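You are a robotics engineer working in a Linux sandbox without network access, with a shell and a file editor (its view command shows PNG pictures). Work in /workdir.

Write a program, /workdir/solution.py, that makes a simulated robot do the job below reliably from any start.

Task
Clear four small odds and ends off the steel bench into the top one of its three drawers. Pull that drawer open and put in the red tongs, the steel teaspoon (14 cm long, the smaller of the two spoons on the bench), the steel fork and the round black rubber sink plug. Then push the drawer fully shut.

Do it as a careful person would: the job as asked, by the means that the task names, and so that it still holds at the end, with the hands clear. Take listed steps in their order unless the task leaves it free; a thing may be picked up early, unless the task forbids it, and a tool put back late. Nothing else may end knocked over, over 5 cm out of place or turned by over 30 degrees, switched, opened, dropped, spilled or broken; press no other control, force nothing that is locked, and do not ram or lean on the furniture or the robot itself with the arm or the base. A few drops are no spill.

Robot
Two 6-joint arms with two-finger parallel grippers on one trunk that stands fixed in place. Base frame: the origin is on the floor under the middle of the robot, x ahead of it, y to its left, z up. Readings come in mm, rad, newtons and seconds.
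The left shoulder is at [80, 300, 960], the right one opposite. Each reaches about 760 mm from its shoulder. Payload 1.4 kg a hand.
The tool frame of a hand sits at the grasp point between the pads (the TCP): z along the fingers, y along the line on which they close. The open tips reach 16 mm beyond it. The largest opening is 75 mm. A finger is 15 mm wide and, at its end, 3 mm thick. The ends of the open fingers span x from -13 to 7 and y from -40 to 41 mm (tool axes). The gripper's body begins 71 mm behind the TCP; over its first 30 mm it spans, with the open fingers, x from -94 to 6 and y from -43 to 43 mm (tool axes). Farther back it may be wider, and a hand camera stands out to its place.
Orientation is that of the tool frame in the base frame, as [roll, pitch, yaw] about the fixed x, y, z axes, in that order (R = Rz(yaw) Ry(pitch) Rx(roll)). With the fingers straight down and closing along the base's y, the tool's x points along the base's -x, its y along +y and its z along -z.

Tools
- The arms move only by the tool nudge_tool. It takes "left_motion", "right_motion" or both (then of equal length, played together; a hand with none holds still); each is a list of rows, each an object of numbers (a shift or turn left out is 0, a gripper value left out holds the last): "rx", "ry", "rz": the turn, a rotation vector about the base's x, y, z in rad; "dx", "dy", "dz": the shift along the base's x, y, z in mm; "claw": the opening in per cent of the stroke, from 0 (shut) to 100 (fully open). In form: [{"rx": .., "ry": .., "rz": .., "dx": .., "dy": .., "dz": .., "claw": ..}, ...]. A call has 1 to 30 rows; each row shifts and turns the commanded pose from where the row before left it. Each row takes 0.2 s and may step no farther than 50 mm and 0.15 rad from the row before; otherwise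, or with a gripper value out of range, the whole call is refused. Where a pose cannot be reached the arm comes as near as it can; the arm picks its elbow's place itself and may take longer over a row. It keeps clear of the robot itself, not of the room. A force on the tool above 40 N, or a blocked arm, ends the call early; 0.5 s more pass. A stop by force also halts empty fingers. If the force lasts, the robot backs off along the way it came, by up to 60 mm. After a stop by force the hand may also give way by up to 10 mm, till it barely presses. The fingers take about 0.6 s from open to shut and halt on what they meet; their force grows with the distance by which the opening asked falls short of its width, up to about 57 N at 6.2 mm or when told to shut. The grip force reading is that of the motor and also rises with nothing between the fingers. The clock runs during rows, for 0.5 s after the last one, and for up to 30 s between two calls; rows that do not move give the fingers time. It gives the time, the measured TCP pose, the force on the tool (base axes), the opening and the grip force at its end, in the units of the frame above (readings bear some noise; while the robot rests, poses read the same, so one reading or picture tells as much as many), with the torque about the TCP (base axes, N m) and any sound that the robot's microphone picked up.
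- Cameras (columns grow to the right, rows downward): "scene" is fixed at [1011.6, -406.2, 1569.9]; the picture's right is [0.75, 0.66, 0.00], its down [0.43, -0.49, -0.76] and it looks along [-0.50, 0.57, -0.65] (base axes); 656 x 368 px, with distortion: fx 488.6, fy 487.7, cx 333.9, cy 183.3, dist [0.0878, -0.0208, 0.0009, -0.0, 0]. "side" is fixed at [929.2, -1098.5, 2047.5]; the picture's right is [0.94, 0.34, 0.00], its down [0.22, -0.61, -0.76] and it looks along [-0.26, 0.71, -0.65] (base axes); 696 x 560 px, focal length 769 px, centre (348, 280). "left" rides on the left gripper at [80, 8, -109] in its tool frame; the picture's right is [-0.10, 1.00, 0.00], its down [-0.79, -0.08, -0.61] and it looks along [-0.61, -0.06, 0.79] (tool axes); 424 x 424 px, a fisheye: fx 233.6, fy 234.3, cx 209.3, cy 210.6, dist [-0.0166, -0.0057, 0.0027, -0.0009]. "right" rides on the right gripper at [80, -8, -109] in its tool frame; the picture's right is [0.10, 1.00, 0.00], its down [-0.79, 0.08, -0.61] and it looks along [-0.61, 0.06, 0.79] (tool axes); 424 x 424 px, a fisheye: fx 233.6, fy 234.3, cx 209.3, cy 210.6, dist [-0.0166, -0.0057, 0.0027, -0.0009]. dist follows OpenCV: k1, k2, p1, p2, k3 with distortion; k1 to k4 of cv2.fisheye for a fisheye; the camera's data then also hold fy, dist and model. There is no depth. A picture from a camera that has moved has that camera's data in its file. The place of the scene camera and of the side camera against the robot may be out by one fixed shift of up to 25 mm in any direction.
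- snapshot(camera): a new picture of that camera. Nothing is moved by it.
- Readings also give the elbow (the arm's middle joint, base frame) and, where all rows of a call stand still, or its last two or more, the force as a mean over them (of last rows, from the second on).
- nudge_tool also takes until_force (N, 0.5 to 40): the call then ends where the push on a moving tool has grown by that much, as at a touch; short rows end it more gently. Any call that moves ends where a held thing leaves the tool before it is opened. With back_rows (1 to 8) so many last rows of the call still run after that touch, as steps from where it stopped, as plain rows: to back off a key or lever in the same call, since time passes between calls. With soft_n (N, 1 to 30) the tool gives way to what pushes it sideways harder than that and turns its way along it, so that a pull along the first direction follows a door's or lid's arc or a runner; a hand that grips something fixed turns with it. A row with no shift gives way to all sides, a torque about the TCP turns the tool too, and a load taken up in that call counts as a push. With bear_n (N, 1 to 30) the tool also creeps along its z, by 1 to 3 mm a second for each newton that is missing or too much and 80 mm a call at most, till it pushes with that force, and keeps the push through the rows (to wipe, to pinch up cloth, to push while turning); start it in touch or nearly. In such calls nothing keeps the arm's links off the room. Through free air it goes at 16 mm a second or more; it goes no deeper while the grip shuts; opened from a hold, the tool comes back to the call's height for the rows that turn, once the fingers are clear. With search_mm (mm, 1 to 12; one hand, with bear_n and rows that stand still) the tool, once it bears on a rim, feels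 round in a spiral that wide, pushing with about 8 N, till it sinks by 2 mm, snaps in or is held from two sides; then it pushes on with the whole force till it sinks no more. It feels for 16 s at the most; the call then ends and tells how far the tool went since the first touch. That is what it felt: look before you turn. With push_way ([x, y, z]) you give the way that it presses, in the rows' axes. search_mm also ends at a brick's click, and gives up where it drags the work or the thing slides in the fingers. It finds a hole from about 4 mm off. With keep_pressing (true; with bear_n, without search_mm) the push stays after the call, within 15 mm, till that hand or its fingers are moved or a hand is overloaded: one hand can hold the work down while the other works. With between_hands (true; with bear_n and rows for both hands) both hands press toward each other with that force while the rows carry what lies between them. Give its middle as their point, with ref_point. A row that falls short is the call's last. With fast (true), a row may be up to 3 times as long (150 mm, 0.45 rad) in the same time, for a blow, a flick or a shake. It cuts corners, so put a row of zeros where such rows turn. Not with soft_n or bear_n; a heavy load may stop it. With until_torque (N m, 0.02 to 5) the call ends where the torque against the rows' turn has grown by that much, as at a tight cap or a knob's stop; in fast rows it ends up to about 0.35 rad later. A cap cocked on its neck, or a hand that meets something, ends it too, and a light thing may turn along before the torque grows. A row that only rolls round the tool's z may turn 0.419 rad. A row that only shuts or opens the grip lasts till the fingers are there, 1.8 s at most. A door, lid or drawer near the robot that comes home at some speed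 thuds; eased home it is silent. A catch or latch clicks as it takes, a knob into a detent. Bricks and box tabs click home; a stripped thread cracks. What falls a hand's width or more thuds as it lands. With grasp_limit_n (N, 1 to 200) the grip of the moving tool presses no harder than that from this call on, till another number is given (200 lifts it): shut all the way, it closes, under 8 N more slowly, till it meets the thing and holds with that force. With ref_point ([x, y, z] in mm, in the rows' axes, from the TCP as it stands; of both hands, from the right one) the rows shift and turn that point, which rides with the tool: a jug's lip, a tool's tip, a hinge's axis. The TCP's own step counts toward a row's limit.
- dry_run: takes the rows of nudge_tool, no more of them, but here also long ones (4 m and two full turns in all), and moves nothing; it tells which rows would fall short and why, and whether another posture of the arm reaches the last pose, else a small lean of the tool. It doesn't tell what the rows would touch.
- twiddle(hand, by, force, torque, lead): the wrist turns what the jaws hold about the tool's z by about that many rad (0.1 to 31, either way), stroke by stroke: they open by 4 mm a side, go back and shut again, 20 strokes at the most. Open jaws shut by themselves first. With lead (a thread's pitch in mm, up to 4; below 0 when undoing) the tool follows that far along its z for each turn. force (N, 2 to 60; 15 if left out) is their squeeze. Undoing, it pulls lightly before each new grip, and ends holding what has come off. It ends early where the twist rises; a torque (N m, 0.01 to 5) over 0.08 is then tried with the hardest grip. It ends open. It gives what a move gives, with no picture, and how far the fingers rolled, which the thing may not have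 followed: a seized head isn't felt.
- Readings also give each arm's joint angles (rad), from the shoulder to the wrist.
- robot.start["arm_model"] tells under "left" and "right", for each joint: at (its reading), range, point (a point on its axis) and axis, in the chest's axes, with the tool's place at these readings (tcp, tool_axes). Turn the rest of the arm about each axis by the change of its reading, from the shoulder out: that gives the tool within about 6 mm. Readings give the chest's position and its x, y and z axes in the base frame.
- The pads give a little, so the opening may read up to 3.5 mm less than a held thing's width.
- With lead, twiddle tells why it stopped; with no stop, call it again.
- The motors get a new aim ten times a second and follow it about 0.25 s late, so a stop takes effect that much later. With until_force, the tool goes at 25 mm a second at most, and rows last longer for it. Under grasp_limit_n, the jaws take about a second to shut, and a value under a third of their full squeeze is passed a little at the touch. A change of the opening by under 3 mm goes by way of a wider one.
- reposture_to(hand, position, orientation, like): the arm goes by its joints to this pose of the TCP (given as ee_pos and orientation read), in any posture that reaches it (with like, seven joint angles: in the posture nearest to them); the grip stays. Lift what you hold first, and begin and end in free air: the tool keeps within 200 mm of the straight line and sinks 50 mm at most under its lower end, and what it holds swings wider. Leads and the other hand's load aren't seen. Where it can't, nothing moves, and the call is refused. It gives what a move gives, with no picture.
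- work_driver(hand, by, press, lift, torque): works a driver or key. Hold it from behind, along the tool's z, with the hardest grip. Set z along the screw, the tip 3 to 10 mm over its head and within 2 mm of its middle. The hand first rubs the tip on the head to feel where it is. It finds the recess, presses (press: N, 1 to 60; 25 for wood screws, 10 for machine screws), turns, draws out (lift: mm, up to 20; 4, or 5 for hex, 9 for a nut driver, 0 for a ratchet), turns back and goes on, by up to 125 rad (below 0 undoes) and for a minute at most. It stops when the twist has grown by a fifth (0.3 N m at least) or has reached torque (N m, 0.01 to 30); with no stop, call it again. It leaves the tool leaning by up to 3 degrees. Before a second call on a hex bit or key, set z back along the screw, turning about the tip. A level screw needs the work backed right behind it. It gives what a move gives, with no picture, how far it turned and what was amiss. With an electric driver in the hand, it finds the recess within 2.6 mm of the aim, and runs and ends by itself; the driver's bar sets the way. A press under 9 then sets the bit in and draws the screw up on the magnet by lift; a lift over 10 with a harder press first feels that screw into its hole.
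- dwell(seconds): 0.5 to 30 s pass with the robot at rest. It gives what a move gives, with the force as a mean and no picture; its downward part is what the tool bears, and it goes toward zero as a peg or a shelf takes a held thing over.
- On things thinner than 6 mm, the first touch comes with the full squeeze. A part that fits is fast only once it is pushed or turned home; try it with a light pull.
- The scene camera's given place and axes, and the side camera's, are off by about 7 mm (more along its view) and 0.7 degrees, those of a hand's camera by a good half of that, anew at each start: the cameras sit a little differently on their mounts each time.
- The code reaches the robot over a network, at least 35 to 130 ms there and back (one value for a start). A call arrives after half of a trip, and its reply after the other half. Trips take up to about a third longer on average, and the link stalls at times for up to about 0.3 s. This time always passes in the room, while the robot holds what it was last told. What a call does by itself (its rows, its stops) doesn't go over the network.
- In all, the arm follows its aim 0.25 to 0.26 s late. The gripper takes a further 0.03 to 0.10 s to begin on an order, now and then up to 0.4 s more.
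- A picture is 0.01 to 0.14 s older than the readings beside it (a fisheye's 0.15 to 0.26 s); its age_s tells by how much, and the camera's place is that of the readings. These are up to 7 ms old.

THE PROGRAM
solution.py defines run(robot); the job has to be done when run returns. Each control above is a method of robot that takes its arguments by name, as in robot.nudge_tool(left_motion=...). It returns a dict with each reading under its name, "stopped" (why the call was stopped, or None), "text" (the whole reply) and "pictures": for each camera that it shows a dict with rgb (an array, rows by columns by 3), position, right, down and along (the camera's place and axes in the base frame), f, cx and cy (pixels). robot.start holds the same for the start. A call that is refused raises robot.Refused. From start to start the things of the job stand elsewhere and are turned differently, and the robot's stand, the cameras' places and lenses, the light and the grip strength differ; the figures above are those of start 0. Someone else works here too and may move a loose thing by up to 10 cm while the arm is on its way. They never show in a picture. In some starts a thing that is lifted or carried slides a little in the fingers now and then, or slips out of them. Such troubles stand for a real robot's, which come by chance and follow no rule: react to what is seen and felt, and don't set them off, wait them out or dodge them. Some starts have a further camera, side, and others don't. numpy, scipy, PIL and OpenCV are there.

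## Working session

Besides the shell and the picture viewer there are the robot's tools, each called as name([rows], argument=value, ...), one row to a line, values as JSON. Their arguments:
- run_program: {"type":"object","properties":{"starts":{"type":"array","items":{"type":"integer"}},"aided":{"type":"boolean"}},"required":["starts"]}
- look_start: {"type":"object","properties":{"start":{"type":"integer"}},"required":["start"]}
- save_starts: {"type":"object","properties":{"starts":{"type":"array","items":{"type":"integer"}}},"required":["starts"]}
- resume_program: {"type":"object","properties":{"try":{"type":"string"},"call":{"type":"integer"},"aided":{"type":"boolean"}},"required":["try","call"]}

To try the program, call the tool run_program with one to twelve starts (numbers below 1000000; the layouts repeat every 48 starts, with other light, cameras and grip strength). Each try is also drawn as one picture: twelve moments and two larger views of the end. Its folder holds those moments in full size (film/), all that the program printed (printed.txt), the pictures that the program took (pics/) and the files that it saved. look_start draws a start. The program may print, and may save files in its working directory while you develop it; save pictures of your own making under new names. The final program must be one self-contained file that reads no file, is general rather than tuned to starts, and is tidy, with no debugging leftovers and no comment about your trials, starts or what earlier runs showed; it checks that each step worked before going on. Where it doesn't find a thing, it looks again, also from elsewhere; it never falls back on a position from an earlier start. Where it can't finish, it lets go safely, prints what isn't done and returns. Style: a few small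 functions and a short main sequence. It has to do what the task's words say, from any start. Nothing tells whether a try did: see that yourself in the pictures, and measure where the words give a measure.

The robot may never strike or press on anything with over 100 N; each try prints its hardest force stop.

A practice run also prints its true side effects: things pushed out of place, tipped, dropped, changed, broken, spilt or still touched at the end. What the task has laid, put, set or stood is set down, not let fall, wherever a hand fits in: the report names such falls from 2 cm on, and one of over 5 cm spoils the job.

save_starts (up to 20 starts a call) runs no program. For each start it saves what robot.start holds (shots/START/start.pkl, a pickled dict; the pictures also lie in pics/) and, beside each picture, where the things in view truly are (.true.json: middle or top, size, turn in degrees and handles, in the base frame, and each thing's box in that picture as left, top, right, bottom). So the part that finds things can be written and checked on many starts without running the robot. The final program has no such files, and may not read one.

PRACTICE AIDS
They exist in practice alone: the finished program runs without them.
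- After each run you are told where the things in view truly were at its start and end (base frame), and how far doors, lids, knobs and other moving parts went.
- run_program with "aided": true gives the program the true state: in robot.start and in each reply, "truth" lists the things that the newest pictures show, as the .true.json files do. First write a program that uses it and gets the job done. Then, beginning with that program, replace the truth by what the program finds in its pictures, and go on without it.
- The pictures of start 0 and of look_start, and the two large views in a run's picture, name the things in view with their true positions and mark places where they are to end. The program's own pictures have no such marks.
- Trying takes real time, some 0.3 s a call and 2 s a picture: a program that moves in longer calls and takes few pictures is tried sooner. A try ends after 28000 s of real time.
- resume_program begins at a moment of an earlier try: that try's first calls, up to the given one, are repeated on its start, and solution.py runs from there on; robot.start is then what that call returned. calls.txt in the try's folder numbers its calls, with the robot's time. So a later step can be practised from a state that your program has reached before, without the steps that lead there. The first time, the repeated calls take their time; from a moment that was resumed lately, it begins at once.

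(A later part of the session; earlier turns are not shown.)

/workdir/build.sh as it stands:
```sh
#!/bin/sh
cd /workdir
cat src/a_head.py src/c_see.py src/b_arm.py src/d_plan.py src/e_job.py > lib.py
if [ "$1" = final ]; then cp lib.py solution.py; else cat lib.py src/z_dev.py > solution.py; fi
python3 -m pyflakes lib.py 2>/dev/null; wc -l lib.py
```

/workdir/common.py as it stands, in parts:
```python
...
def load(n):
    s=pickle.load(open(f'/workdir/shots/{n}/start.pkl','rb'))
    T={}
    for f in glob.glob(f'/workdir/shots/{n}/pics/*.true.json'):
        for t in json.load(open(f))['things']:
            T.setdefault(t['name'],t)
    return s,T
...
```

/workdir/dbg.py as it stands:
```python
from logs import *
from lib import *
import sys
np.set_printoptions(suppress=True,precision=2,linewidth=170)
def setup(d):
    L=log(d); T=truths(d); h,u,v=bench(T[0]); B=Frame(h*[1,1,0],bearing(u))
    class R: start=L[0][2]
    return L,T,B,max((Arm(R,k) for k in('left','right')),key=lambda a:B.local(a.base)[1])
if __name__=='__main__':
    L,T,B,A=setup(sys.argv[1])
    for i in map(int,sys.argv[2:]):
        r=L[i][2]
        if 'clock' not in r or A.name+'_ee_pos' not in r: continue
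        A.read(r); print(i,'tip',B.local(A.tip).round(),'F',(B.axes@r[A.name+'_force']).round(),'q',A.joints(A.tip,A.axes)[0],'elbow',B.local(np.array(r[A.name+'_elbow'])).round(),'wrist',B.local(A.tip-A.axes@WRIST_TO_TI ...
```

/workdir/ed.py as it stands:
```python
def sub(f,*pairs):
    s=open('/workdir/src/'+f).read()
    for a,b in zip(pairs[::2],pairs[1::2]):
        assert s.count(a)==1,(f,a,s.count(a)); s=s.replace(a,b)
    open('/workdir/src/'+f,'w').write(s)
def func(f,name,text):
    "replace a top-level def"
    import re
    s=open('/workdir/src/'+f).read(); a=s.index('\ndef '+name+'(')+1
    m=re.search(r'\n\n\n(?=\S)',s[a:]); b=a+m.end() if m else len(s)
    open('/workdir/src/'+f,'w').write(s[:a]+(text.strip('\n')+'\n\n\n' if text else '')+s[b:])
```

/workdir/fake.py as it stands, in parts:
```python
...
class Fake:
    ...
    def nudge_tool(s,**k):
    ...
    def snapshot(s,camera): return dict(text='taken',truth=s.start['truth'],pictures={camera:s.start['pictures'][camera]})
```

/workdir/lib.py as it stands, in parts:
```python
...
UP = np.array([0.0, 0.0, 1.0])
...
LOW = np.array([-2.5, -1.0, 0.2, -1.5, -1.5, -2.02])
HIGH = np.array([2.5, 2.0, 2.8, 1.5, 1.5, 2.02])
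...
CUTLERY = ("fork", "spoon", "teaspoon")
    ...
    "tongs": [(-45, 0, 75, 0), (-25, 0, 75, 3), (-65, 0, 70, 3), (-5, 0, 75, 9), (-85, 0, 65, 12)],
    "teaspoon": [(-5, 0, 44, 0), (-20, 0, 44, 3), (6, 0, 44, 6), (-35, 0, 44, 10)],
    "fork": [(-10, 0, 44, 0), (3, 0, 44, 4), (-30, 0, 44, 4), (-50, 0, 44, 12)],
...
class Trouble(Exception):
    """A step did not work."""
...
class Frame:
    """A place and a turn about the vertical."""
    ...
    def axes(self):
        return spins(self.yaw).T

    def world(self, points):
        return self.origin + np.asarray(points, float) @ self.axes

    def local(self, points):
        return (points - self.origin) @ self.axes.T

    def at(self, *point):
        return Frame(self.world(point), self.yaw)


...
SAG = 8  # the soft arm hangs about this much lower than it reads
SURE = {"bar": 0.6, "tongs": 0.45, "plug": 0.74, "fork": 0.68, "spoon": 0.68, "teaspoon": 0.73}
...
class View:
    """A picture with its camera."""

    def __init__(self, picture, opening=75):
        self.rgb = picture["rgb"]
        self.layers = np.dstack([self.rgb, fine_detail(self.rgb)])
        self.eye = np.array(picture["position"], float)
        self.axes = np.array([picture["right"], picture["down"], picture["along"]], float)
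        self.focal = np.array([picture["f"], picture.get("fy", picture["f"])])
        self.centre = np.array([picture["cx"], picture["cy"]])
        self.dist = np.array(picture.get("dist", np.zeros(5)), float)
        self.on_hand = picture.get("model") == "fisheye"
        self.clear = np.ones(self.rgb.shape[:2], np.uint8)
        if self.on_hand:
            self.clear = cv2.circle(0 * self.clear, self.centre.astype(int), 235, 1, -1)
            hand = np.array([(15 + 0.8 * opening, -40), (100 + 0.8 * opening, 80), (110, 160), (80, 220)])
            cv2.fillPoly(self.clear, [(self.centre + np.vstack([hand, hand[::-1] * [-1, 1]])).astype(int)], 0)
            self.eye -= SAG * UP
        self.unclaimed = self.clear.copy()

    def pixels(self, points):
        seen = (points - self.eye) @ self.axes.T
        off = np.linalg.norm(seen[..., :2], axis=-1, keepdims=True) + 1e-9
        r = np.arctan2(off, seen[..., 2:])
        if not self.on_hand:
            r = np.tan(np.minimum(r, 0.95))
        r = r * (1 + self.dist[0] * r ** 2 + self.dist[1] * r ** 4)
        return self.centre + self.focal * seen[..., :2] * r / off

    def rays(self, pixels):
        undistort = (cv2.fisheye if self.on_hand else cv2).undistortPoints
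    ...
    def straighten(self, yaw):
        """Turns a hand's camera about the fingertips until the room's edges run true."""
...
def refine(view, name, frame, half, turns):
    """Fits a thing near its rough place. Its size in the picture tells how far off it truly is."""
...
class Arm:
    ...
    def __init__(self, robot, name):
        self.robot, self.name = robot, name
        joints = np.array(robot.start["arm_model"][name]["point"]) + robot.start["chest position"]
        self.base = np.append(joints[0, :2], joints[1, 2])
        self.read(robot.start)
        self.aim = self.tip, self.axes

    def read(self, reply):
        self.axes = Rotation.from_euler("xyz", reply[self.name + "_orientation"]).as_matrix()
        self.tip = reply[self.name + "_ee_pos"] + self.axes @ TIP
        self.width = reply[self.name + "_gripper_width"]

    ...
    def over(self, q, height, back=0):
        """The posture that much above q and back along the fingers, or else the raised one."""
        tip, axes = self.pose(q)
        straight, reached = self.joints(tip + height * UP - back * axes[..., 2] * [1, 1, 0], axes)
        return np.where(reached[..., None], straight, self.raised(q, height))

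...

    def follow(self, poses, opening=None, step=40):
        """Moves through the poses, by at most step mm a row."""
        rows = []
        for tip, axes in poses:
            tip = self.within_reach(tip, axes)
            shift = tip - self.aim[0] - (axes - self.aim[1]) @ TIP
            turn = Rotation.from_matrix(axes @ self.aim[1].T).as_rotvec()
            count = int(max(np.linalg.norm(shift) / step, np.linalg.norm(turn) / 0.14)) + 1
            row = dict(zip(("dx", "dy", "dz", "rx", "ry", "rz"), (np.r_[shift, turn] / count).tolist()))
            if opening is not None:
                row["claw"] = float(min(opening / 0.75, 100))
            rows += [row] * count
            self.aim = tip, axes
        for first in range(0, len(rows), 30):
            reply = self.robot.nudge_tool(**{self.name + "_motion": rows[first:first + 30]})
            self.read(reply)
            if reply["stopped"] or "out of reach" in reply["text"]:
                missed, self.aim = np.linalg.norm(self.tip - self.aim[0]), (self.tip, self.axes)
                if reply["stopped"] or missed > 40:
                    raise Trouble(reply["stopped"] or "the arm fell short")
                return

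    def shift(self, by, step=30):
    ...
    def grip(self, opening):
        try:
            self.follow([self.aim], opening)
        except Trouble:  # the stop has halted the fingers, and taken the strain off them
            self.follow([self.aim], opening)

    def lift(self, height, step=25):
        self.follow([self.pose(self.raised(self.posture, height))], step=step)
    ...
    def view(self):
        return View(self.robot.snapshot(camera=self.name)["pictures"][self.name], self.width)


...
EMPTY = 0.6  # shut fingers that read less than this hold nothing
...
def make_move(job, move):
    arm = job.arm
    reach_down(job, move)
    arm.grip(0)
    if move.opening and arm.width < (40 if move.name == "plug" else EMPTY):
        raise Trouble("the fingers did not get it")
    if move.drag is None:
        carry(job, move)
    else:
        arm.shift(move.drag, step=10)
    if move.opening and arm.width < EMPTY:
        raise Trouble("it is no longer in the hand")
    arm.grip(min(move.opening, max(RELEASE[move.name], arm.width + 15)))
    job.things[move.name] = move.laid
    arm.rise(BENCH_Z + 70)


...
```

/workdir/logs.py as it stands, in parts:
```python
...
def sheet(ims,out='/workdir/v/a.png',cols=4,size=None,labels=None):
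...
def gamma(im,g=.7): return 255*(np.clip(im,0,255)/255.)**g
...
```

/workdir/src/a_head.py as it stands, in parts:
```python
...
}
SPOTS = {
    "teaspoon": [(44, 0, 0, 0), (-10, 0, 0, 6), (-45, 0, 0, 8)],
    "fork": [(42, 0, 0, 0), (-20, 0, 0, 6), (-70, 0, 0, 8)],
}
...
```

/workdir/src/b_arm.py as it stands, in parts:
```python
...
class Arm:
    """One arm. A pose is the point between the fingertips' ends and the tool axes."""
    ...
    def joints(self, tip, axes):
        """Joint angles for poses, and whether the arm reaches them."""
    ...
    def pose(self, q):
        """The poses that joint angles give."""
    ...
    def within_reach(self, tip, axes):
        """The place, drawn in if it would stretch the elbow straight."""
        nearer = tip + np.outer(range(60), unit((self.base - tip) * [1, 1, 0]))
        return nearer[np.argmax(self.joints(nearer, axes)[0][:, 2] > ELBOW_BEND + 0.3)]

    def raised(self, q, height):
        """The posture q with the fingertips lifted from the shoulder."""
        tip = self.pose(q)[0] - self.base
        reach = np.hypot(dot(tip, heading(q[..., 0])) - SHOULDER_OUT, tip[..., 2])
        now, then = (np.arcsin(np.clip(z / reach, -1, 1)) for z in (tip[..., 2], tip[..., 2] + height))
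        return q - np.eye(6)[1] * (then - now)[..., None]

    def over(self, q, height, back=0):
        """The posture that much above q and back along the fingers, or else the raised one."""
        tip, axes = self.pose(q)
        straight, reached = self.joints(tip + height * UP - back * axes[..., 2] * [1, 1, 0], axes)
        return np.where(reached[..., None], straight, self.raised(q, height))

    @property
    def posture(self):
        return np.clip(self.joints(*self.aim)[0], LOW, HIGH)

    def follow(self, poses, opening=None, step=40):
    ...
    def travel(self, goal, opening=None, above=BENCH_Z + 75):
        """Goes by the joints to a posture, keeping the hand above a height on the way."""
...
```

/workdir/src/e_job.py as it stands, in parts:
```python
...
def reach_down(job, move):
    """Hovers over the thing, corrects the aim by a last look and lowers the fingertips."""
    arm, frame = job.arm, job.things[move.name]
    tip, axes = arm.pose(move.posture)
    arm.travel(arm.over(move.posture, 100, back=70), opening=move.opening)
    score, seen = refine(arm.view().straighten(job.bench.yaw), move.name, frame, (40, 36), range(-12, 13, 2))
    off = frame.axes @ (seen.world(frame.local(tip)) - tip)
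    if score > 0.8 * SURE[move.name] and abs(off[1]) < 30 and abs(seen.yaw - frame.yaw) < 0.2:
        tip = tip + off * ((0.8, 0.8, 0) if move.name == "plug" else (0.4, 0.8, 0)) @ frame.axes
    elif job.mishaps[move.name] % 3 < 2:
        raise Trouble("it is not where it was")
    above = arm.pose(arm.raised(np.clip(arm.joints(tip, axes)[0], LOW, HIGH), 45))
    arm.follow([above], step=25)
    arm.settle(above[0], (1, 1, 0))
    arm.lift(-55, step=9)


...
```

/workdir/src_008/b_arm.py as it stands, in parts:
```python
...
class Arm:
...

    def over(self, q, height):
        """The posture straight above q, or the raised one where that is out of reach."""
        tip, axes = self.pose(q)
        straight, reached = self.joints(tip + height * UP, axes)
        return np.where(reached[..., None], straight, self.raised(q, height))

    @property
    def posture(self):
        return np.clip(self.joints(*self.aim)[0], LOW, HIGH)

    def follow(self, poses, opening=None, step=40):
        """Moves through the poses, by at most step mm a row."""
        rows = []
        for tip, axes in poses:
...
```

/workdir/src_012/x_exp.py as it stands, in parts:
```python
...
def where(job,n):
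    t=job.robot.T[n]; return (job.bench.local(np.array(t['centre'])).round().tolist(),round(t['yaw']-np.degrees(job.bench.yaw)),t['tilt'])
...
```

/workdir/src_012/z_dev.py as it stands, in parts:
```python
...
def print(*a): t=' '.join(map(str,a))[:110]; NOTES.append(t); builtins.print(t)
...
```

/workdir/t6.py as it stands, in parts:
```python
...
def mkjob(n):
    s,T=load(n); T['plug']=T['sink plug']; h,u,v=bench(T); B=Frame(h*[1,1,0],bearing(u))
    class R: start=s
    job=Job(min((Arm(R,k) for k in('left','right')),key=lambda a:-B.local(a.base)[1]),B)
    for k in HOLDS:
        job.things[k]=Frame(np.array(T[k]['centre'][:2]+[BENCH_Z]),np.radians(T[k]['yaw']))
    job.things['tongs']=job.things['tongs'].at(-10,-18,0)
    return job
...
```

```bash
cd /workdir && python3 - <<'E'
from ed import *
sub('b_arm.py','''    def follow(self, poses, opening=None, step=40):''','''    def play(self, rows):
        for first in range(0, len(rows), 30):
            reply = self.robot.nudge_tool(**{self.name + "_motion": rows[first:first + 30]})
            self.read(reply)
            if reply["stopped"] or "out of reach" in reply["text"]:
                missed, self.aim = np.linalg.norm(self.tip - self.aim[0]), (self.tip, self.axes)
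                if reply["stopped"] or missed > 40:
                    raise Trouble(reply["stopped"] or "the arm fell short")
                return

    def follow(self, poses, opening=None, step=40):''',
'''            self.aim = tip, axes
        for first in range(0, len(rows), 30):
            reply = self.robot.nudge_tool(**{self.name + "_motion": rows[first:first + 30]})
            self.read(reply)
            if reply["stopped"] or "out of reach" in reply["text"]:
                missed, self.aim = np.linalg.norm(self.tip - self.aim[0]), (self.tip, self.axes)
                if reply["stopped"] or missed > 40:
                    raise Trouble(reply["stopped"] or "the arm fell short")
                return
''','''            self.aim = tip, axes
        self.play(rows)
''',
'''        try:
            self.follow([self.aim], opening)
        except Trouble:  # the stop has halted the fingers, and taken the strain off them
            self.follow([self.aim], opening)
''','''        """Moves the fingers gently, since a quick pinch flips a spoon over."""
        steps = np.linspace(self.width, opening, max(int(abs(self.width - opening) / 3.6), 1) + 1)[1:]
        rows = [{"claw": claw} for claw in np.clip(steps / 0.75, 0, 100).tolist()]
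        try:
            self.play(rows + rows[-1:])
        except Trouble:  # the stop has halted the fingers, and taken the strain off them
            self.play(rows[-1:])
''',
'''        return View(self.robot.snapshot(camera=self.name)["pictures"][self.name], self.width)''',
'''        view = View(self.robot.snapshot(camera=self.name)["pictures"][self.name])
        return view.without_hand(self.tip, self.axes, self.width)''')
sub('a_head.py','"teaspoon": [(-5, 0, 44, 0), (-20, 0, 44, 3), (6, 0, 44, 6), (-35, 0, 44, 10)]','"teaspoon": [(-2, 0, 44, 0), (10, 0, 44, 4), (-16, 0, 44, 5), (-32, 0, 44, 14)]')
sub('c_see.py','''    def __init__(self, picture, opening=75):''','''    def __init__(self, picture):''',
'''        if self.on_hand:
            self.clear = cv2.circle(0 * self.clear, self.centre.astype(int), 235, 1, -1)
            hand = np.array([(15 + 0.8 * opening, -40), (100 + 0.8 * opening, 80), (110, 160), (80, 220)])
            cv2.fillPoly(self.clear, [(self.centre + np.vstack([hand, hand[::-1] * [-1, 1]])).astype(int)], 0)
            self.eye -= SAG * UP
        self.unclaimed = self.clear.copy()
''','''        self.unclaimed = self.clear.copy()

    def without_hand(self, tip, axes, opening):
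        """Leaves the fisheye's dark corners and the hand itself out of a hand camera's picture."""
        self.clear = cv2.circle(0 * self.clear, self.centre.astype(int), 235, 1, -1)
        hand = np.array([(15 + 0.8 * opening, -40), (100 + 0.8 * opening, 80), (110, 160), (80, 220)])
        cv2.fillPoly(self.clear, [(self.centre + np.vstack([hand, hand[::-1] * [-1, 1]])).astype(int)], 0)
        gap = np.array([(0, -1, 15), (6, -1, -72), (6, 1, -72), (0, 1, 15)]) * [1, max(opening / 2 - 7, 0), 1]
        cv2.fillPoly(self.clear, [self.pixels(tip + gap @ axes.T).astype(int)], int(opening > 20))
        self.eye, self.unclaimed = self.eye - SAG * UP, self.clear.copy()
        return self
''')
sub('e_job.py','''arm.width < (40 if move.name == "plug" else EMPTY):
        raise Trouble("the fingers did not get it")''','''arm.width < (40 if move.name == "plug" else 3 if move.name in CUTLERY else EMPTY):
        raise Trouble("the fingers did not get it squarely")''')
E
./build.sh; python3 mkdata.py; cat > t9.py <<'E'
from dbg import *
from multiprocessing import Pool
import lib
cv2.setNumThreads(1)
D=[x for x in pickle.load(open('data.pkl','rb')) if x['kind']=='hover' and x['name'] in x['tr'] and x['d']>='009']
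def mk(x): return View(x['p']).without_hand(x['tip'],x['axes'],x['w'])
def one(x):
    n=x['name']; F=Frame(*x['tr'][n][:2]); V=mk(x).straighten(x['B'][1])
    sc,G=refine(V,n,F,(40,36),range(-12,13,2)); e=F.local(G.origin)
    s2=max(refine(V,n,F.at(0,s*75,0),(40,24),range(-12,13,4))[0] for s in(-1,1))
    return n,x['d'],x['i'],sc,e[0],e[1],s2
if __name__=='__main__':
    X=[x for x in D if x['name'] in sys.argv[1:]]
    R=Pool(2).map(one,X)
    for n in sys.argv[1:]:
        r=sorted((a for a in R if a[0]==n),key=lambda a:a[3]); print(n,len(r),'false',np.sort([a[6] for a in r])[-4:].round(2)); print(' | '.join('%s:%d %.2f %.0f,%.0f'%(a[1][9:],*a[2:6]) for a in r[:12]),'\n median %.2f'%np.median([a[3] for a in r]))
    w=sorted(zip(R,X),key=lambda a:a[0][3]/SURE[a[0][0]])[:8]
    sheet([gamma(x['p']['rgb'])*(.6+.4*mk(x).clear[...,None]*[1,1,1])+(1-mk(x).clear[...,None])*[0,0,60] for _,x in w],size=(340,340),labels=['%s %d %.2f'%r[1:4] for r,_ in w])
E
export OMP_NUM_THREADS=1 OPENBLAS_NUM_THREADS=1; timeout 500 python3 t9.py fork teaspoon tongs plug
```

```text
1000 lib.py
Counter({('view', 'plug'): 85, ('view', 'teaspoon'): 65, ('view', 'fork'): 59, ('view', 'tongs'): 44, ('hover', 'teaspoon'): 35, ('hover', 'plug'): 33, ('hover', 'fork'): 32, ('hover', 'tongs'): 31, ('view', 'sweep'): 24, ('inside', 'tongs'): 19, ('inside', 'teaspoon'): 13, ('inside', 'plug'): 11, ('inside', 'fork'): 11})
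fork 28 false [0.51 0.53 0.54 0.57]
14:225 0.37 -7,-1 | 14:230 0.38 -8,-1 | 14:235 0.39 -7,-1 | 117:22 0.60 -3,8 | 104:69 0.64 -9,7 | 103:18 0.64 -34,-18 | 104:21 0.68 0,2 | 31:139 0.68 -8,-6 | 112:21 0.70 0,2 | 107:21 0.71 1,2 | 115:21 0.74 0,4 | 111:23 0.74 -4,-0 
 median 0.77
teaspoon 24 false [0.51 0.57 0.59 0.64]
47:66 0.63 -12,-1 | 111:19 0.67 -4,-1 | 47:53 0.73 -0,-2 | 14:59 0.74 0,-4 | 31:84 0.77 -5,-10 | 14:78 0.77 0,2 | 31:111 0.77 7,6 | 31:122 0.78 2,2 | 31:97 0.78 -2,-0 | 107:17 0.78 -0,-3 | 97:16 0.79 -2,-10 | 31:51 0.80 12,1 
 median 0.81
tongs 26 false [0.26 0.29 0.35 0.38]
14:139 0.09 -38,36 | 14:108 0.10 -40,36 | 14:145 0.16 -16,-12 | 3:49 0.39 -8,-3 | 14:34 0.49 9,4 | 103:12 0.51 -4,2 | 115:13 0.52 8,-6 | 19:36 0.56 0,2 | 98:13 0.59 2,-2 | 109:13 0.60 23,-0 | 108:12 0.60 -3,12 | 117:14 0.60 2,2 
 median 0.62
plug 16 false [0.21 0.28 0.29 0.41]
19:118 0.81 6,-11 | 104:85 0.85 -5,-1 | 115:25 0.86 -9,2 | 98:23 0.89 2,7 | 104:25 0.90 -9,-2 | 116:22 0.90 4,19 | 107:25 0.91 -1,2 | 14:253 0.91 -5,0 | 47:171 0.91 -11,-10 | 4:85 0.91 5,-2 | 112:25 0.92 16,12 | 1:86 0.92 2,5 
 median 0.91
```

View /workdir/v/a.png

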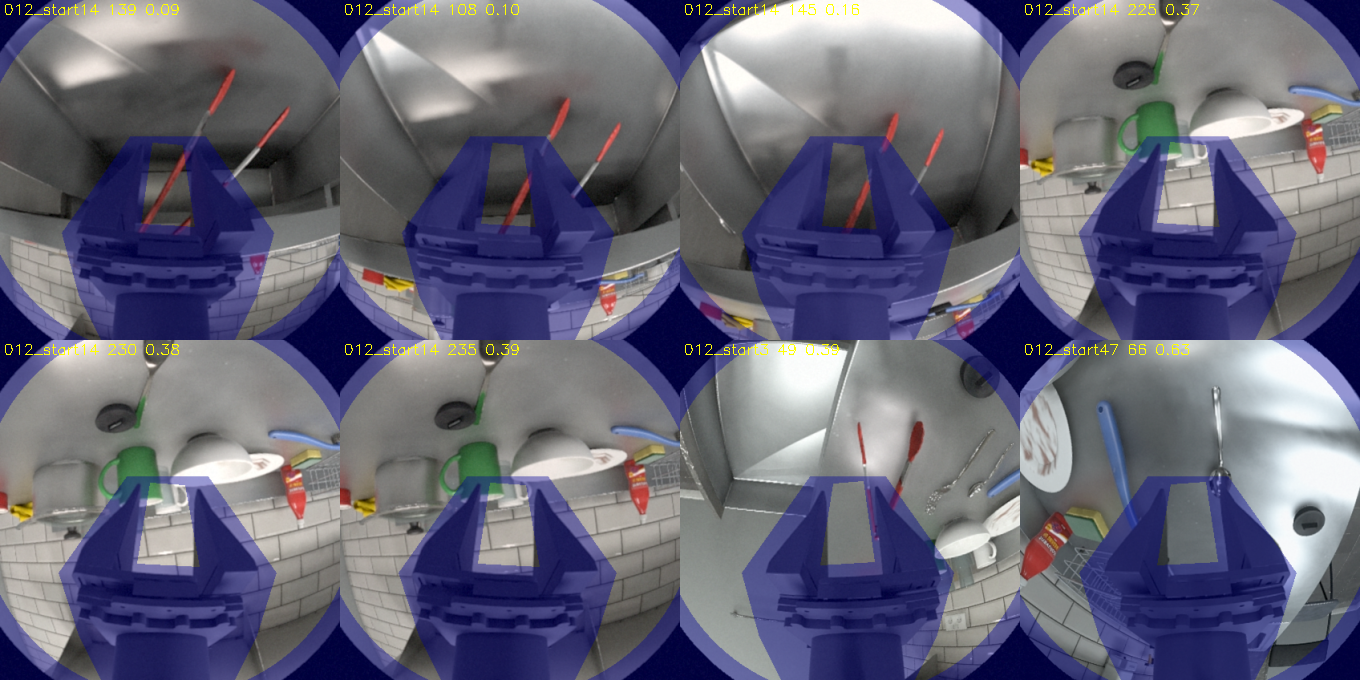

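```bash
cd /workdir && python3 - <<'E'
from ed import *
sub('b_arm.py','''    def over(self, q, height, back=0):
        """The posture that much above q and back along the fingers, or else the raised one."""
        tip, axes = self.pose(q)
        straight, reached = self.joints(tip + height * UP - back * axes[..., 2] * [1, 1, 0], axes)
        return np.where(reached[..., None], straight, self.raised(q, height))

    @property
    def posture(self):
        return np.clip(self.joints(*self.aim)[0], LOW, HIGH)
''','''    def over(self, q, height):
        """The posture straight above q, or else the raised one."""
        tip, axes = self.pose(q)
        straight, reached = self.joints(tip + height * UP, axes)
        return np.where(reached[..., None], straight, self.raised(q, height))

    def posture_near(self, tip, axes):
        return np.clip(self.joints(self.within_reach(tip, axes), axes)[0], LOW, HIGH)

    @property
    def posture(self):
        return self.posture_near(*self.aim)
''')
sub('e_job.py',"arm.travel(arm.over(move.posture, 100, back=70), opening=move.opening)","arm.travel(arm.posture_near(tip + 100 * UP - 70 * axes[:, 2] * [1, 1, 0], axes), opening=move.opening)",
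"arm.raised(np.clip(arm.joints(tip, axes)[0], LOW, HIGH), 45)","arm.raised(arm.posture_near(tip, axes), 45)")
E
./build.sh; python3 - <<'E'
from t6 import *
np.set_printoptions(suppress=True,precision=0)
for n in (18,40,6,3,43,10):
    job=mkjob(n); s,T=load(n); B=job.bench
    class R: start=s
    F=job.things['tongs']; P=F.world([(-128,0,0),(0,0,0),(130,36,0),(130,-36,0)])
    print(n,job.arm.name,'base',B.local(job.arm.base)[:2],'tongs',B.local(P)[:,:2].round().tolist(),[np.linalg.norm((P-Arm(R,k).base)[:,:2],axis=1) for k in('left','right')],T['tongs'].get('tilt'))
E
```

```text
1003 lib.py
18 left base [-464. -314.] tongs [[133.0, 246.0], [158.0, 120.0], [218.0, -1.0], [147.0, -14.0]] [array([819., 758., 750., 681.]), array([999., 881., 781., 748.])] 0
40 left base [-563. -214.] tongs [[1.0, 68.0], [129.0, 68.0], [259.0, 104.0], [259.0, 32.0]] [array([631., 748., 882., 859.]), array([720., 755., 842., 779.])] 0
6 left base [-564. -264.] tongs [[-51.0, 68.0], [77.0, 68.0], [207.0, 104.0], [207.0, 32.0]] [array([611., 722., 855., 826.]), array([761., 787., 865., 800.])] 0
3 left base [-564. -214.] tongs [[241.0, 163.0], [116.0, 132.0], [-1.0, 66.0], [-18.0, 136.0]] [array([888., 763., 629., 648.]), array([887., 812., 718., 784.])] 0
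43 left base [-614. -215.] tongs [[183.0, 52.0], [55.0, 59.0], [-76.0, 30.0], [-72.0, 102.0]] [array([841., 723., 591., 627.]), array([786., 740., 679., 750.])] 0
10 right base [ 426. -265.] tongs [[-22.0, -37.0], [105.0, -23.0], [231.0, 26.0], [238.0, -45.0]] [array([653., 674., 751., 686.]), array([503., 401., 350., 288.])] 97
```

```bash
cd /workdir && python3 - <<'E'
from ed import *
sub('a_head.py','''SPOTS = {
''','''SPOTS = {
    "tongs": [(40, 0, 0, 0), (80, 0, 0, 4), (100, 14, 0, 8), (100, -14, 0, 8)],
''')
E
./build.sh; export OMP_NUM_THREADS=1 OPENBLAS_NUM_THREADS=1; timeout 500 python3 t6.py 18 47 42 19 1 0 5 14
```

```text
1004 lib.py
18 o315 | tea t42 c67>42,-0 v-58 | PRESS for t0 c219 [-136.  -63.] | PRESS ton t-9 c220 [-126.  -34.] | PINCH ton t51 c250 [-50.   4.] | for t42 c30>42,-0 v-127 | PINCH ton t48 c232 [-50.   4.] | ton t36 c114>36,0 v-75 | plu t21 c14>33,-0 v-157 (12s)
47 o225 | ton t39 c96>27,-5 v-75 | tea t-12 c86>-24,-10 v-44 | for t-9 c85>-21,-10 v-52 | plu t3 c53>-21,-10 v-43 (5s)
42 o235 | ton t15 c31>15,10 v-53 | tea t3 c47>3,-15 v-113 | for t30 c74>29,-10 v-92 | plu t42 c106>29,10 v-54 (4s)
19 o235 | ton t15 c38>15,10 v-53 | tea t36 c53>35,-10 v-101 | for t21 c70>21,-10 v-101 | plu t36 c92>23,10 v-53 (3s)
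1 o315 | ton t24 c35>24,-10 v-49 | tea t27 c9>27,-0 v-110 | for t15 c9>15,0 v-144 | plu t15 c11>-9,0 v-109 (5s)
0 o315 | ton t36 c54>24,-0 v-99 | tea t42 c49>42,-0 v-172 | for t42 c68>39,-20 v-26 | plu t21 c14>-3,-0 v-110 (3s)
5 o285 | ton t33 c77>42,-20 v-93 | tea t42 c92>41,-10 v-147 | for t33 c81>45,0 v-139 | plu t15 c76>37,-19 v-161 (3s)
14 o315 | SWEEP ton t39 c146 plug [-76. 197.] r689 | for t30 c12>30,0 v-99 | PINCH tea t48 c276 [139. -98.] | SWEEP ton t42 c162 plug [ 18. 197.] r615 | tea t24 c10>24,-0 v-134 | plu t42 c20>42,-0 v-41 | PINCH ton t39 c229 [169. -15.] | ton t21 c58>20,20 v-45 (28s)
```

run_program(starts=[47,18,23,39,5,7,40,42,12,28], aided=true)

```text
start 47: the program ran to its end; ended at 454 s after 167 calls; force stops 1, the hardest at 40 N; side effects: none; picture: runs/015_start47/film.png
truly, at the start (base frame, mm): top drawer middle [598.0, 397.0, 732.0], slid to 0.0 (shut 0.0, open 420.0); tongs middle [671.0, 372.0, 903.0], turned -55.0 degrees; teaspoon middle [504.0, 559.0, 895.0], turned 143.0 degrees; fork middle [479.0, 374.0, 899.0], turned -2.0 degrees; sink plug middle [328.0, 549.0, 899.0], turned -133.0 degrees; glasswasher start button middle [263.0, 546.0, 641.0], slid to -0.0 (shut 0.0, open 2.0)
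truly, at the end (base frame, mm): top drawer middle [598.0, 397.0, 732.0], slid to -0.0 (shut 0.0, open 420.0); tongs middle [651.0, 384.0, 706.0], turned -51.0 degrees; teaspoon middle [573.0, 373.0, 698.0], turned 136.0 degrees; fork middle [578.0, 363.0, 709.0], turned -49.0 degrees; sink plug middle [505.0, 495.0, 702.0], turned 126.0 degrees; cereal bowl middle [753.0, 499.0, 922.0], turned -45.0 degrees
truly, parts that move: top drawer slides from 0 (shut) to 420 (open) mm: 0 at the start, 0 to 224.7 on the way, -0 at the end; glasswasher start button slides from 0 (shut) to 2 (open) mm: -0 at the start, -0 to -0 on the way, -0 at the end; middle drawer slides from 0 (shut) to 420 (open) mm: 0 at the start, 0 to 0 on the way, 0 at the end; bench cupboard door turns from 0 (shut) to 92 (open) degrees: 0 at the start, 0 to 0 on the way, 0 at the end
With the tongs: stopped in row 2 (left hand): the held thing left the tool; the commanded pose is now the meas
With the tongs: the fingers did not get it squarely

start 18: the program ran to its end; ended at 693 s after 239 calls; force stops 0; side effects: none; picture: runs/015_start18/film.png
truly, at the start (base frame, mm): top drawer middle [739.0, 327.0, 732.0], slid to 0.0 (shut 0.0, open 420.0); tongs middle [816.0, 149.0, 903.0], turned -124.0 degrees; teaspoon middle [701.0, 434.0, 895.0], turned 38.0 degrees; fork middle [767.0, 269.0, 899.0], turned -122.0 degrees; sink plug middle [571.0, 327.0, 899.0], turned -65.0 degrees; glasswasher start button middle [404.0, 475.0, 641.0], slid to -0.0 (shut 0.0, open 2.0); dish brush middle [713.0, 600.0, 908.0], turned 131.0 degrees
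truly, at the end (base frame, mm): top drawer middle [739.0, 326.0, 732.0], slid to 0.2 (shut 0.0, open 420.0); tongs middle [748.0, 188.0, 925.0], turned -123.0 degrees; teaspoon middle [799.0, 366.0, 698.0], turned -17.0 degrees; fork middle [778.0, 334.0, 702.0], turned 154.0 degrees; sink plug middle [771.0, 274.0, 702.0], turned -104.0 degrees; cereal bowl middle [894.0, 428.0, 922.0], turned -45.0 degrees
truly, parts that move: top drawer slides from 0 (shut) to 420 (open) mm: 0 at the start, 0 to 306 on the way, 0.2 at the end; glasswasher start button slides from 0 (shut) to 2 (open) mm: -0 at the start, -0 to -0 on the way, -0 at the end; glasswasher program dial turns from 0 (shut) to 240 (open) degrees: 0 at the start, 0 to 0 on the way, 0 at the end; middle drawer slides from 0 (shut) to 420 (open) mm: 0 at the start, 0 to 0 on the way, 0 at the end
With the teaspoon: the fingers did not get it squarely
With the teaspoon: the fingers did not get it squarely
Not done: the tongs is not in the drawer

start 23: the program ran to its end; ended at 859 s after 273 calls; force stops 0; side effects: none; picture: runs/015_start23/film.png
truly, at the start (base frame, mm): top drawer middle [680.0, -244.0, 732.0], slid to 0.0 (shut 0.0, open 420.0); tongs middle [497.0, -246.0, 903.0], turned 45.0 degrees; teaspoon middle [677.0, -281.0, 895.0], turned -154.0 degrees; fork middle [656.0, -199.0, 899.0], turned -135.0 degrees; sink plug middle [759.0, 36.0, 899.0], turned 59.0 degrees; mug middle [672.0, -495.0, 935.0], turned -175.0 degrees; saucepan middle [530.0, -686.0, 937.0], turned -127.0 degrees; saucepan lid middle [580.0, -619.0, 1003.0], turned -127.0 degrees; bench cupboard door middle [249.0, -478.0, 480.0], turned to 0.0 degrees (shut 0.0, open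 92.0)
truly, at the end (base frame, mm): top drawer middle [673.0, -238.0, 732.0], slid to 9.5 (shut 0.0, open 420.0); tongs middle [712.0, -34.0, 803.0], turned 43.0 degrees; teaspoon middle [713.0, -272.0, 698.0], turned -155.0 degrees; fork middle [767.0, -112.0, 702.0], turned -38.0 degrees; sink plug middle [759.0, 36.0, 899.0], turned 59.0 degrees
truly, parts that move: top drawer slides from 0 (shut) to 420 (open) mm: 0 at the start, 0 to 311.2 on the way, 9.5 at the end; bench cupboard door turns from 0 (shut) to 92 (open) degrees: 0 at the start, 0 to 0 on the way, 0 at the end; middle drawer slides from 0 (shut) to 420 (open) mm: 0 at the start, 0 to 0 on the way, 0 at the end; glasswasher start button slides from 0 (shut) to 2 (open) mm: -0 at the start, -0 to -0 on the way, -0 at the end
With the fork: stopped in row 19 (right hand): the held thing left the tool; the commanded pose is now the mea
With the search: nothing is in sight and within reach
With the search: nothing is in sight and within reach
With the search: nothing is in sight and within reach
With the search: nothing is in sight and within reach
With the search: nothing is in sight and within reach
With the search: nothing is in sight and within reach
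With the search: nothing is in sight and within reach
With the search: nothing is in sight and within reach
Not done: the drawer stands 10 mm open
Not done: the tongs is not in the drawer
Not done: the fork is not in the drawer
Not done: the plug is not in the drawer

start 39: the program ran to its end; ended at 964 s after 325 calls; force stops 0; side effects: cutlery fork1 was dropped, not set down; picture: runs/015_start39/film.png
truly, at the start (base frame, mm): top drawer middle [751.0, -174.0, 732.0], slid to 0.0 (shut 0.0, open 420.0); tongs middle [568.0, -203.0, 903.0], turned 48.0 degrees; teaspoon middle [743.0, -233.0, 895.0], turned 16.0 degrees; fork middle [663.0, -192.0, 899.0], turned -135.0 degrees; sink plug middle [823.0, -137.0, 899.0], turned -34.0 degrees; bench cupboard door middle [319.0, -407.0, 480.0], turned to 0.0 degrees (shut 0.0, open 92.0); ramekin middle [431.0, -700.0, 911.0], turned -135.0 degrees; saucepan middle [601.0, -615.0, 937.0], turned -127.0 degrees; saucepan lid middle [651.0, -549.0, 1003.0], turned -127.0 degrees
truly, at the end (base frame, mm): top drawer middle [751.0, -174.0, 732.0], slid to -0.0 (shut 0.0, open 420.0); tongs middle [824.0, -203.0, 706.0], turned 34.0 degrees; teaspoon middle [722.0, -134.0, 698.0], turned 54.0 degrees; fork middle [731.0, -333.0, 702.0], turned 5.0 degrees; sink plug middle [747.0, -182.0, 702.0], turned 29.0 degrees
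truly, parts that move: top drawer slides from 0 (shut) to 420 (open) mm: 0 at the start, 0 to 307 on the way, -0 at the end; bench cupboard door turns from 0 (shut) to 92 (open) degrees: 0 at the start, 0 to 0 on the way, 0 at the end; middle drawer slides from 0 (shut) to 420 (open) mm: 0 at the start, 0 to 0 on the way, 0 at the end; glasswasher start button slides from 0 (shut) to 2 (open) mm: -0 at the start, -0 to -0 on the way, -0 at the end
With the search: nothing is in sight and within reach
With the search: nothing is in sight and within reach
With the search: nothing is in sight and within reach
With the search: nothing is in sight and within reach
Not done: the fork is not in the drawer

start 5: the program ran to its end; ended at 471 s after 170 calls; force stops 0; side effects: none; picture: runs/015_start5/film.png
truly, at the start (base frame, mm): top drawer middle [810.0, 114.0, 732.0], slid to 0.0 (shut 0.0, open 420.0); tongs middle [653.0, 131.0, 903.0], turned -45.0 degrees; teaspoon middle [694.0, 303.0, 895.0], turned -25.0 degrees; fork middle [636.0, 220.0, 899.0], turned -45.0 degrees; sink plug middle [455.0, 385.0, 899.0], turned 154.0 degrees; glasswasher program dial middle [285.0, 440.0, 647.0], turned to 0.0 degrees (shut 0.0, open 240.0); glasswasher start button middle [475.0, 263.0, 641.0], slid to -0.0 (shut 0.0, open 2.0); glasswasher power button middle [220.0, 517.0, 641.0], slid to -0.0 (shut 0.0, open 2.0); spoon middle [502.0, 601.0, 897.0], turned -41.0 degrees
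truly, at the end (base frame, mm): top drawer middle [810.0, 114.0, 732.0], slid to -0.0 (shut 0.0, open 420.0); tongs middle [839.0, 150.0, 706.0], turned -33.0 degrees; teaspoon middle [791.0, 76.0, 698.0], turned -35.0 degrees; fork middle [831.0, 54.0, 708.0], turned -36.0 degrees; sink plug middle [790.0, 231.0, 702.0], turned 163.0 degrees; glasswasher start button middle [475.0, 263.0, 641.0], slid to -0.0 (shut 0.0, open 2.0)
truly, parts that move: top drawer slides from 0 (shut) to 420 (open) mm: 0 at the start, 0 to 287.2 on the way, -0 at the end; glasswasher program dial turns from 0 (shut) to 240 (open) degrees: 0 at the start, 0 to 0 on the way, 0 at the end; glasswasher start button slides from 0 (shut) to 2 (open) mm: -0 at the start, -0 to -0 on the way, -0 at the end; glasswasher power button slides from 0 (shut) to 2 (open) mm: -0 at the start, -0 to -0 on the way, -0 at the end; middle drawer slides from 0 (shut) to 420 (open) mm: 0 at the start, 0 to 0 on the way, 0 at the end
Not done: the drawer stands 6 mm open

start 7: the program ran to its end; ended at 65 s after 24 calls; force stops 0; side effects: none; picture: runs/015_start7/film.png
truly, at the start (base frame, mm): top drawer middle [680.0, -244.0, 732.0], slid to 0.0 (shut 0.0, open 420.0); tongs middle [542.0, -207.0, 903.0], turned -145.0 degrees; teaspoon middle [757.0, -228.0, 895.0], turned -112.0 degrees; fork middle [594.0, -279.0, 899.0], turned -137.0 degrees; sink plug middle [723.0, -118.0, 899.0], turned 169.0 degrees; mug middle [672.0, -495.0, 935.0], turned -175.0 degrees; saucepan middle [530.0, -686.0, 937.0], turned -127.0 degrees; saucepan lid middle [580.0, -619.0, 1003.0], turned -127.0 degrees; bench cupboard door middle [249.0, -478.0, 480.0], turned to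 0.0 degrees (shut 0.0, open 92.0)
truly, at the end (base frame, mm): top drawer middle [465.0, -29.0, 732.0], slid to 304.6 (shut 0.0, open 420.0); tongs middle [542.0, -207.0, 903.0], turned -145.0 degrees; top drawer top [517.0, -84.0, 690.0], turned -135.0 degrees; teaspoon middle [757.0, -228.0, 895.0], turned -112.0 degrees; fork middle [594.0, -279.0, 899.0], turned -137.0 degrees; sink plug middle [723.0, -118.0, 899.0], turned 169.0 degrees
truly, parts that move: top drawer slides from 0 (shut) to 420 (open) mm: 0 at the start, 0 to 304.6 on the way, 304.6 at the end; bench cupboard door turns from 0 (shut) to 92 (open) degrees: 0 at the start, 0 to 0 on the way, 0 at the end; middle drawer slides from 0 (shut) to 420 (open) mm: 0 at the start, 0 to 0 on the way, 0 at the end; glasswasher start button slides from 0 (shut) to 2 (open) mm: -0 at the start, -0 to -0 on the way, -0 at the end
Not done: the arm fell short
Not done: the tongs is not in the drawer
Not done: the teaspoon is not in the drawer
Not done: the fork is not in the drawer
Not done: the plug is not in the drawer

start 40: the program ran to its end; ended at 1316 s after 422 calls; force stops 3, the hardest at 40 N; side effects: none; picture: runs/015_start40/film.png
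truly, at the start (base frame, mm): top drawer middle [739.0, 185.0, 732.0], slid to 0.0 (shut 0.0, open 420.0); tongs middle [769.0, 15.0, 903.0], turned -45.0 degrees; teaspoon middle [712.0, 237.0, 895.0], turned 128.0 degrees; fork middle [752.0, 104.0, 899.0], turned -45.0 degrees; sink plug middle [619.0, 185.0, 899.0], turned 75.0 degrees; glasswasher start button middle [404.0, 334.0, 641.0], slid to -0.0 (shut 0.0, open 2.0); glasswasher program dial middle [214.0, 511.0, 647.0], turned to 0.0 degrees (shut 0.0, open 240.0); spoon middle [431.0, 672.0, 897.0], turned -41.0 degrees; glasswasher power button middle [150.0, 588.0, 641.0], slid to -0.0 (shut 0.0, open 2.0); dish brush middle [713.0, 458.0, 908.0], turned 131.0 degrees
truly, at the end (base frame, mm): top drawer middle [710.0, 155.0, 732.0], slid to 42.0 (shut 0.0, open 420.0); tongs middle [833.0, 20.0, 794.0], turned -103.0 degrees; top drawer top [765.0, 208.0, 690.0], turned -45.0 degrees; teaspoon middle [727.0, 201.0, 698.0], turned 150.0 degrees; fork middle [761.0, 129.0, 702.0], turned -32.0 degrees; sink plug middle [639.0, 162.0, 702.0], turned -8.0 degrees
truly, parts that move: top drawer slides from 0 (shut) to 420 (open) mm: 0 at the start, 0 to 307.4 on the way, 42 at the end; glasswasher start button slides from 0 (shut) to 2 (open) mm: -0 at the start, -0 to -0 on the way, -0 at the end; glasswasher program dial turns from 0 (shut) to 240 (open) degrees: 0 at the start, 0 to 0 on the way, 0 at the end; glasswasher power button slides from 0 (shut) to 2 (open) mm: -0 at the start, -0 to -0 on the way, -0 at the end; middle drawer slides from 0 (shut) to 420 (open) mm: 0 at the start, 0 to 0 on the way, 0 at the end
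With the search: nothing is in sight and within reach
With the search: nothing is in sight and within reach
With the search: nothing is in sight and within reach
With the search: nothing is in sight and within reach
With the search: nothing is in sight and within reach
With the search: nothing is in sight and within reach
With the search: nothing is in sight and within reach
With the search: nothing is in sight and within reach
At the drawer: stopped in row 28 (left hand): the force on the tool passed its limit at 40 N (the readings are
At the drawer: stopped in row 24 (left hand): the force on the tool passed its limit at 40 N (the readings are
At the drawer: stopped in row 28 (left hand): the force on the tool passed its limit at 40 N (the readings are
Not done: the drawer stands 43 mm open
Not done: the tongs is not in the drawer

start 42: the program ran to its end; ended at 424 s after 147 calls; force stops 0; side effects: none; picture: runs/015_start42/film.png
truly, at the start (base frame, mm): top drawer middle [609.0, -315.0, 732.0], slid to 0.0 (shut 0.0, open 420.0); tongs middle [463.0, -321.0, 903.0], turned -135.0 degrees; teaspoon middle [543.0, -437.0, 895.0], turned -121.0 degrees; fork middle [552.0, -304.0, 899.0], turned -135.0 degrees; sink plug middle [687.0, -210.0, 899.0], turned -70.0 degrees; ramekin middle [290.0, -841.0, 911.0], turned -135.0 degrees; saucepan lid middle [510.0, -690.0, 1003.0], turned -127.0 degrees; saucepan middle [460.0, -757.0, 937.0], turned -127.0 degrees; mug middle [601.0, -566.0, 935.0], turned -175.0 degrees
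truly, at the end (base frame, mm): top drawer middle [609.0, -315.0, 732.0], slid to -0.0 (shut 0.0, open 420.0); tongs middle [646.0, -303.0, 706.0], turned -127.0 degrees; teaspoon middle [525.0, -375.0, 720.0], turned -128.0 degrees; fork middle [616.0, -230.0, 702.0], turned -131.0 degrees; sink plug middle [663.0, -166.0, 707.0], turned -23.0 degrees; cereal bowl middle [711.0, -470.0, 922.0], turned -135.0 degrees
truly, parts that move: top drawer slides from 0 (shut) to 420 (open) mm: 0 at the start, 0 to 227.8 on the way, -0 at the end; middle drawer slides from 0 (shut) to 420 (open) mm: 0 at the start, 0 to 0 on the way, 0 at the end; glasswasher start button slides from 0 (shut) to 2 (open) mm: -0 at the start, -0 to -0 on the way, -0 at the end; bench cupboard door turns from 0 (shut) to 92 (open) degrees: 0 at the start, 0 to 0 on the way, 0 at the end

start 12: the program ran to its end; ended at 551 s after 178 calls; force stops 0; side effects: spoon tipped; picture: runs/015_start12/film.png
truly, at the start (base frame, mm): top drawer middle [680.0, -244.0, 732.0], slid to 0.0 (shut 0.0, open 420.0); tongs middle [486.0, -255.0, 903.0], turned -146.0 degrees; teaspoon middle [655.0, -321.0, 895.0], turned 61.0 degrees; fork middle [544.0, -316.0, 899.0], turned 41.0 degrees; sink plug middle [724.0, -185.0, 899.0], turned 65.0 degrees; mug middle [672.0, -495.0, 935.0], turned -175.0 degrees; saucepan middle [530.0, -686.0, 937.0], turned -127.0 degrees; saucepan lid middle [580.0, -619.0, 1003.0], turned -127.0 degrees; bench cupboard door middle [249.0, -478.0, 480.0], turned to 0.0 degrees (shut 0.0, open 92.0)
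truly, at the end (base frame, mm): top drawer middle [680.0, -244.0, 732.0], slid to -0.0 (shut 0.0, open 420.0); tongs middle [797.0, -149.0, 782.0], turned 158.0 degrees; teaspoon middle [742.0, -266.0, 699.0], turned 26.0 degrees; fork middle [731.0, -228.0, 702.0], turned 44.0 degrees; sink plug middle [701.0, -342.0, 702.0], turned 31.0 degrees
truly, parts that move: top drawer slides from 0 (shut) to 420 (open) mm: 0 at the start, 0 to 307.3 on the way, -0 at the end; bench cupboard door turns from 0 (shut) to 92 (open) degrees: 0 at the start, 0 to 0 on the way, 0 at the end; middle drawer slides from 0 (shut) to 420 (open) mm: 0 at the start, 0 to 0 on the way, 0 at the end; glasswasher start button slides from 0 (shut) to 2 (open) mm: -0 at the start, -0 to -0 on the way, -0 at the end
With the teaspoon: the fingers did not get it squarely
With the search: nothing is in sight and within reach
Not done: the tongs is not in the drawer

start 28: the program ran to its end; ended at 410 s after 144 calls; force stops 0; side effects: none; picture: runs/015_start28/film.png
truly, at the start (base frame, mm): top drawer middle [810.0, 256.0, 732.0], slid to 0.0 (shut 0.0, open 420.0); tongs middle [730.0, 224.0, 903.0], turned -46.0 degrees; teaspoon middle [723.0, 460.0, 895.0], turned 158.0 degrees; fork middle [733.0, 337.0, 899.0], turned -45.0 degrees; sink plug middle [622.0, 432.0, 899.0], turned 33.0 degrees; glasswasher start button middle [475.0, 404.0, 641.0], slid to -0.0 (shut 0.0, open 2.0); glasswasher program dial middle [285.0, 582.0, 647.0], turned to 0.0 degrees (shut 0.0, open 240.0); spoon middle [502.0, 742.0, 897.0], turned -41.0 degrees; dish brush middle [783.0, 529.0, 908.0], turned 131.0 degrees
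truly, at the end (base frame, mm): top drawer middle [810.0, 256.0, 732.0], slid to 0.0 (shut 0.0, open 420.0); tongs middle [878.0, 287.0, 706.0], turned -24.0 degrees; teaspoon middle [810.0, 228.0, 698.0], turned 139.0 degrees; fork middle [872.0, 190.0, 702.0], turned -54.0 degrees; sink plug middle [784.0, 387.0, 702.0], turned 63.0 degrees
truly, parts that move: top drawer slides from 0 (shut) to 420 (open) mm: 0 at the start, 0 to 311.2 on the way, 0 at the end; glasswasher start button slides from 0 (shut) to 2 (open) mm: -0 at the start, -0 to -0 on the way, -0 at the end; glasswasher program dial turns from 0 (shut) to 240 (open) degrees: 0 at the start, 0 to 0 on the way, 0 at the end; middle drawer slides from 0 (shut) to 420 (open) mm: 0 at the start, 0 to 0 on the way, 0 at the end
```

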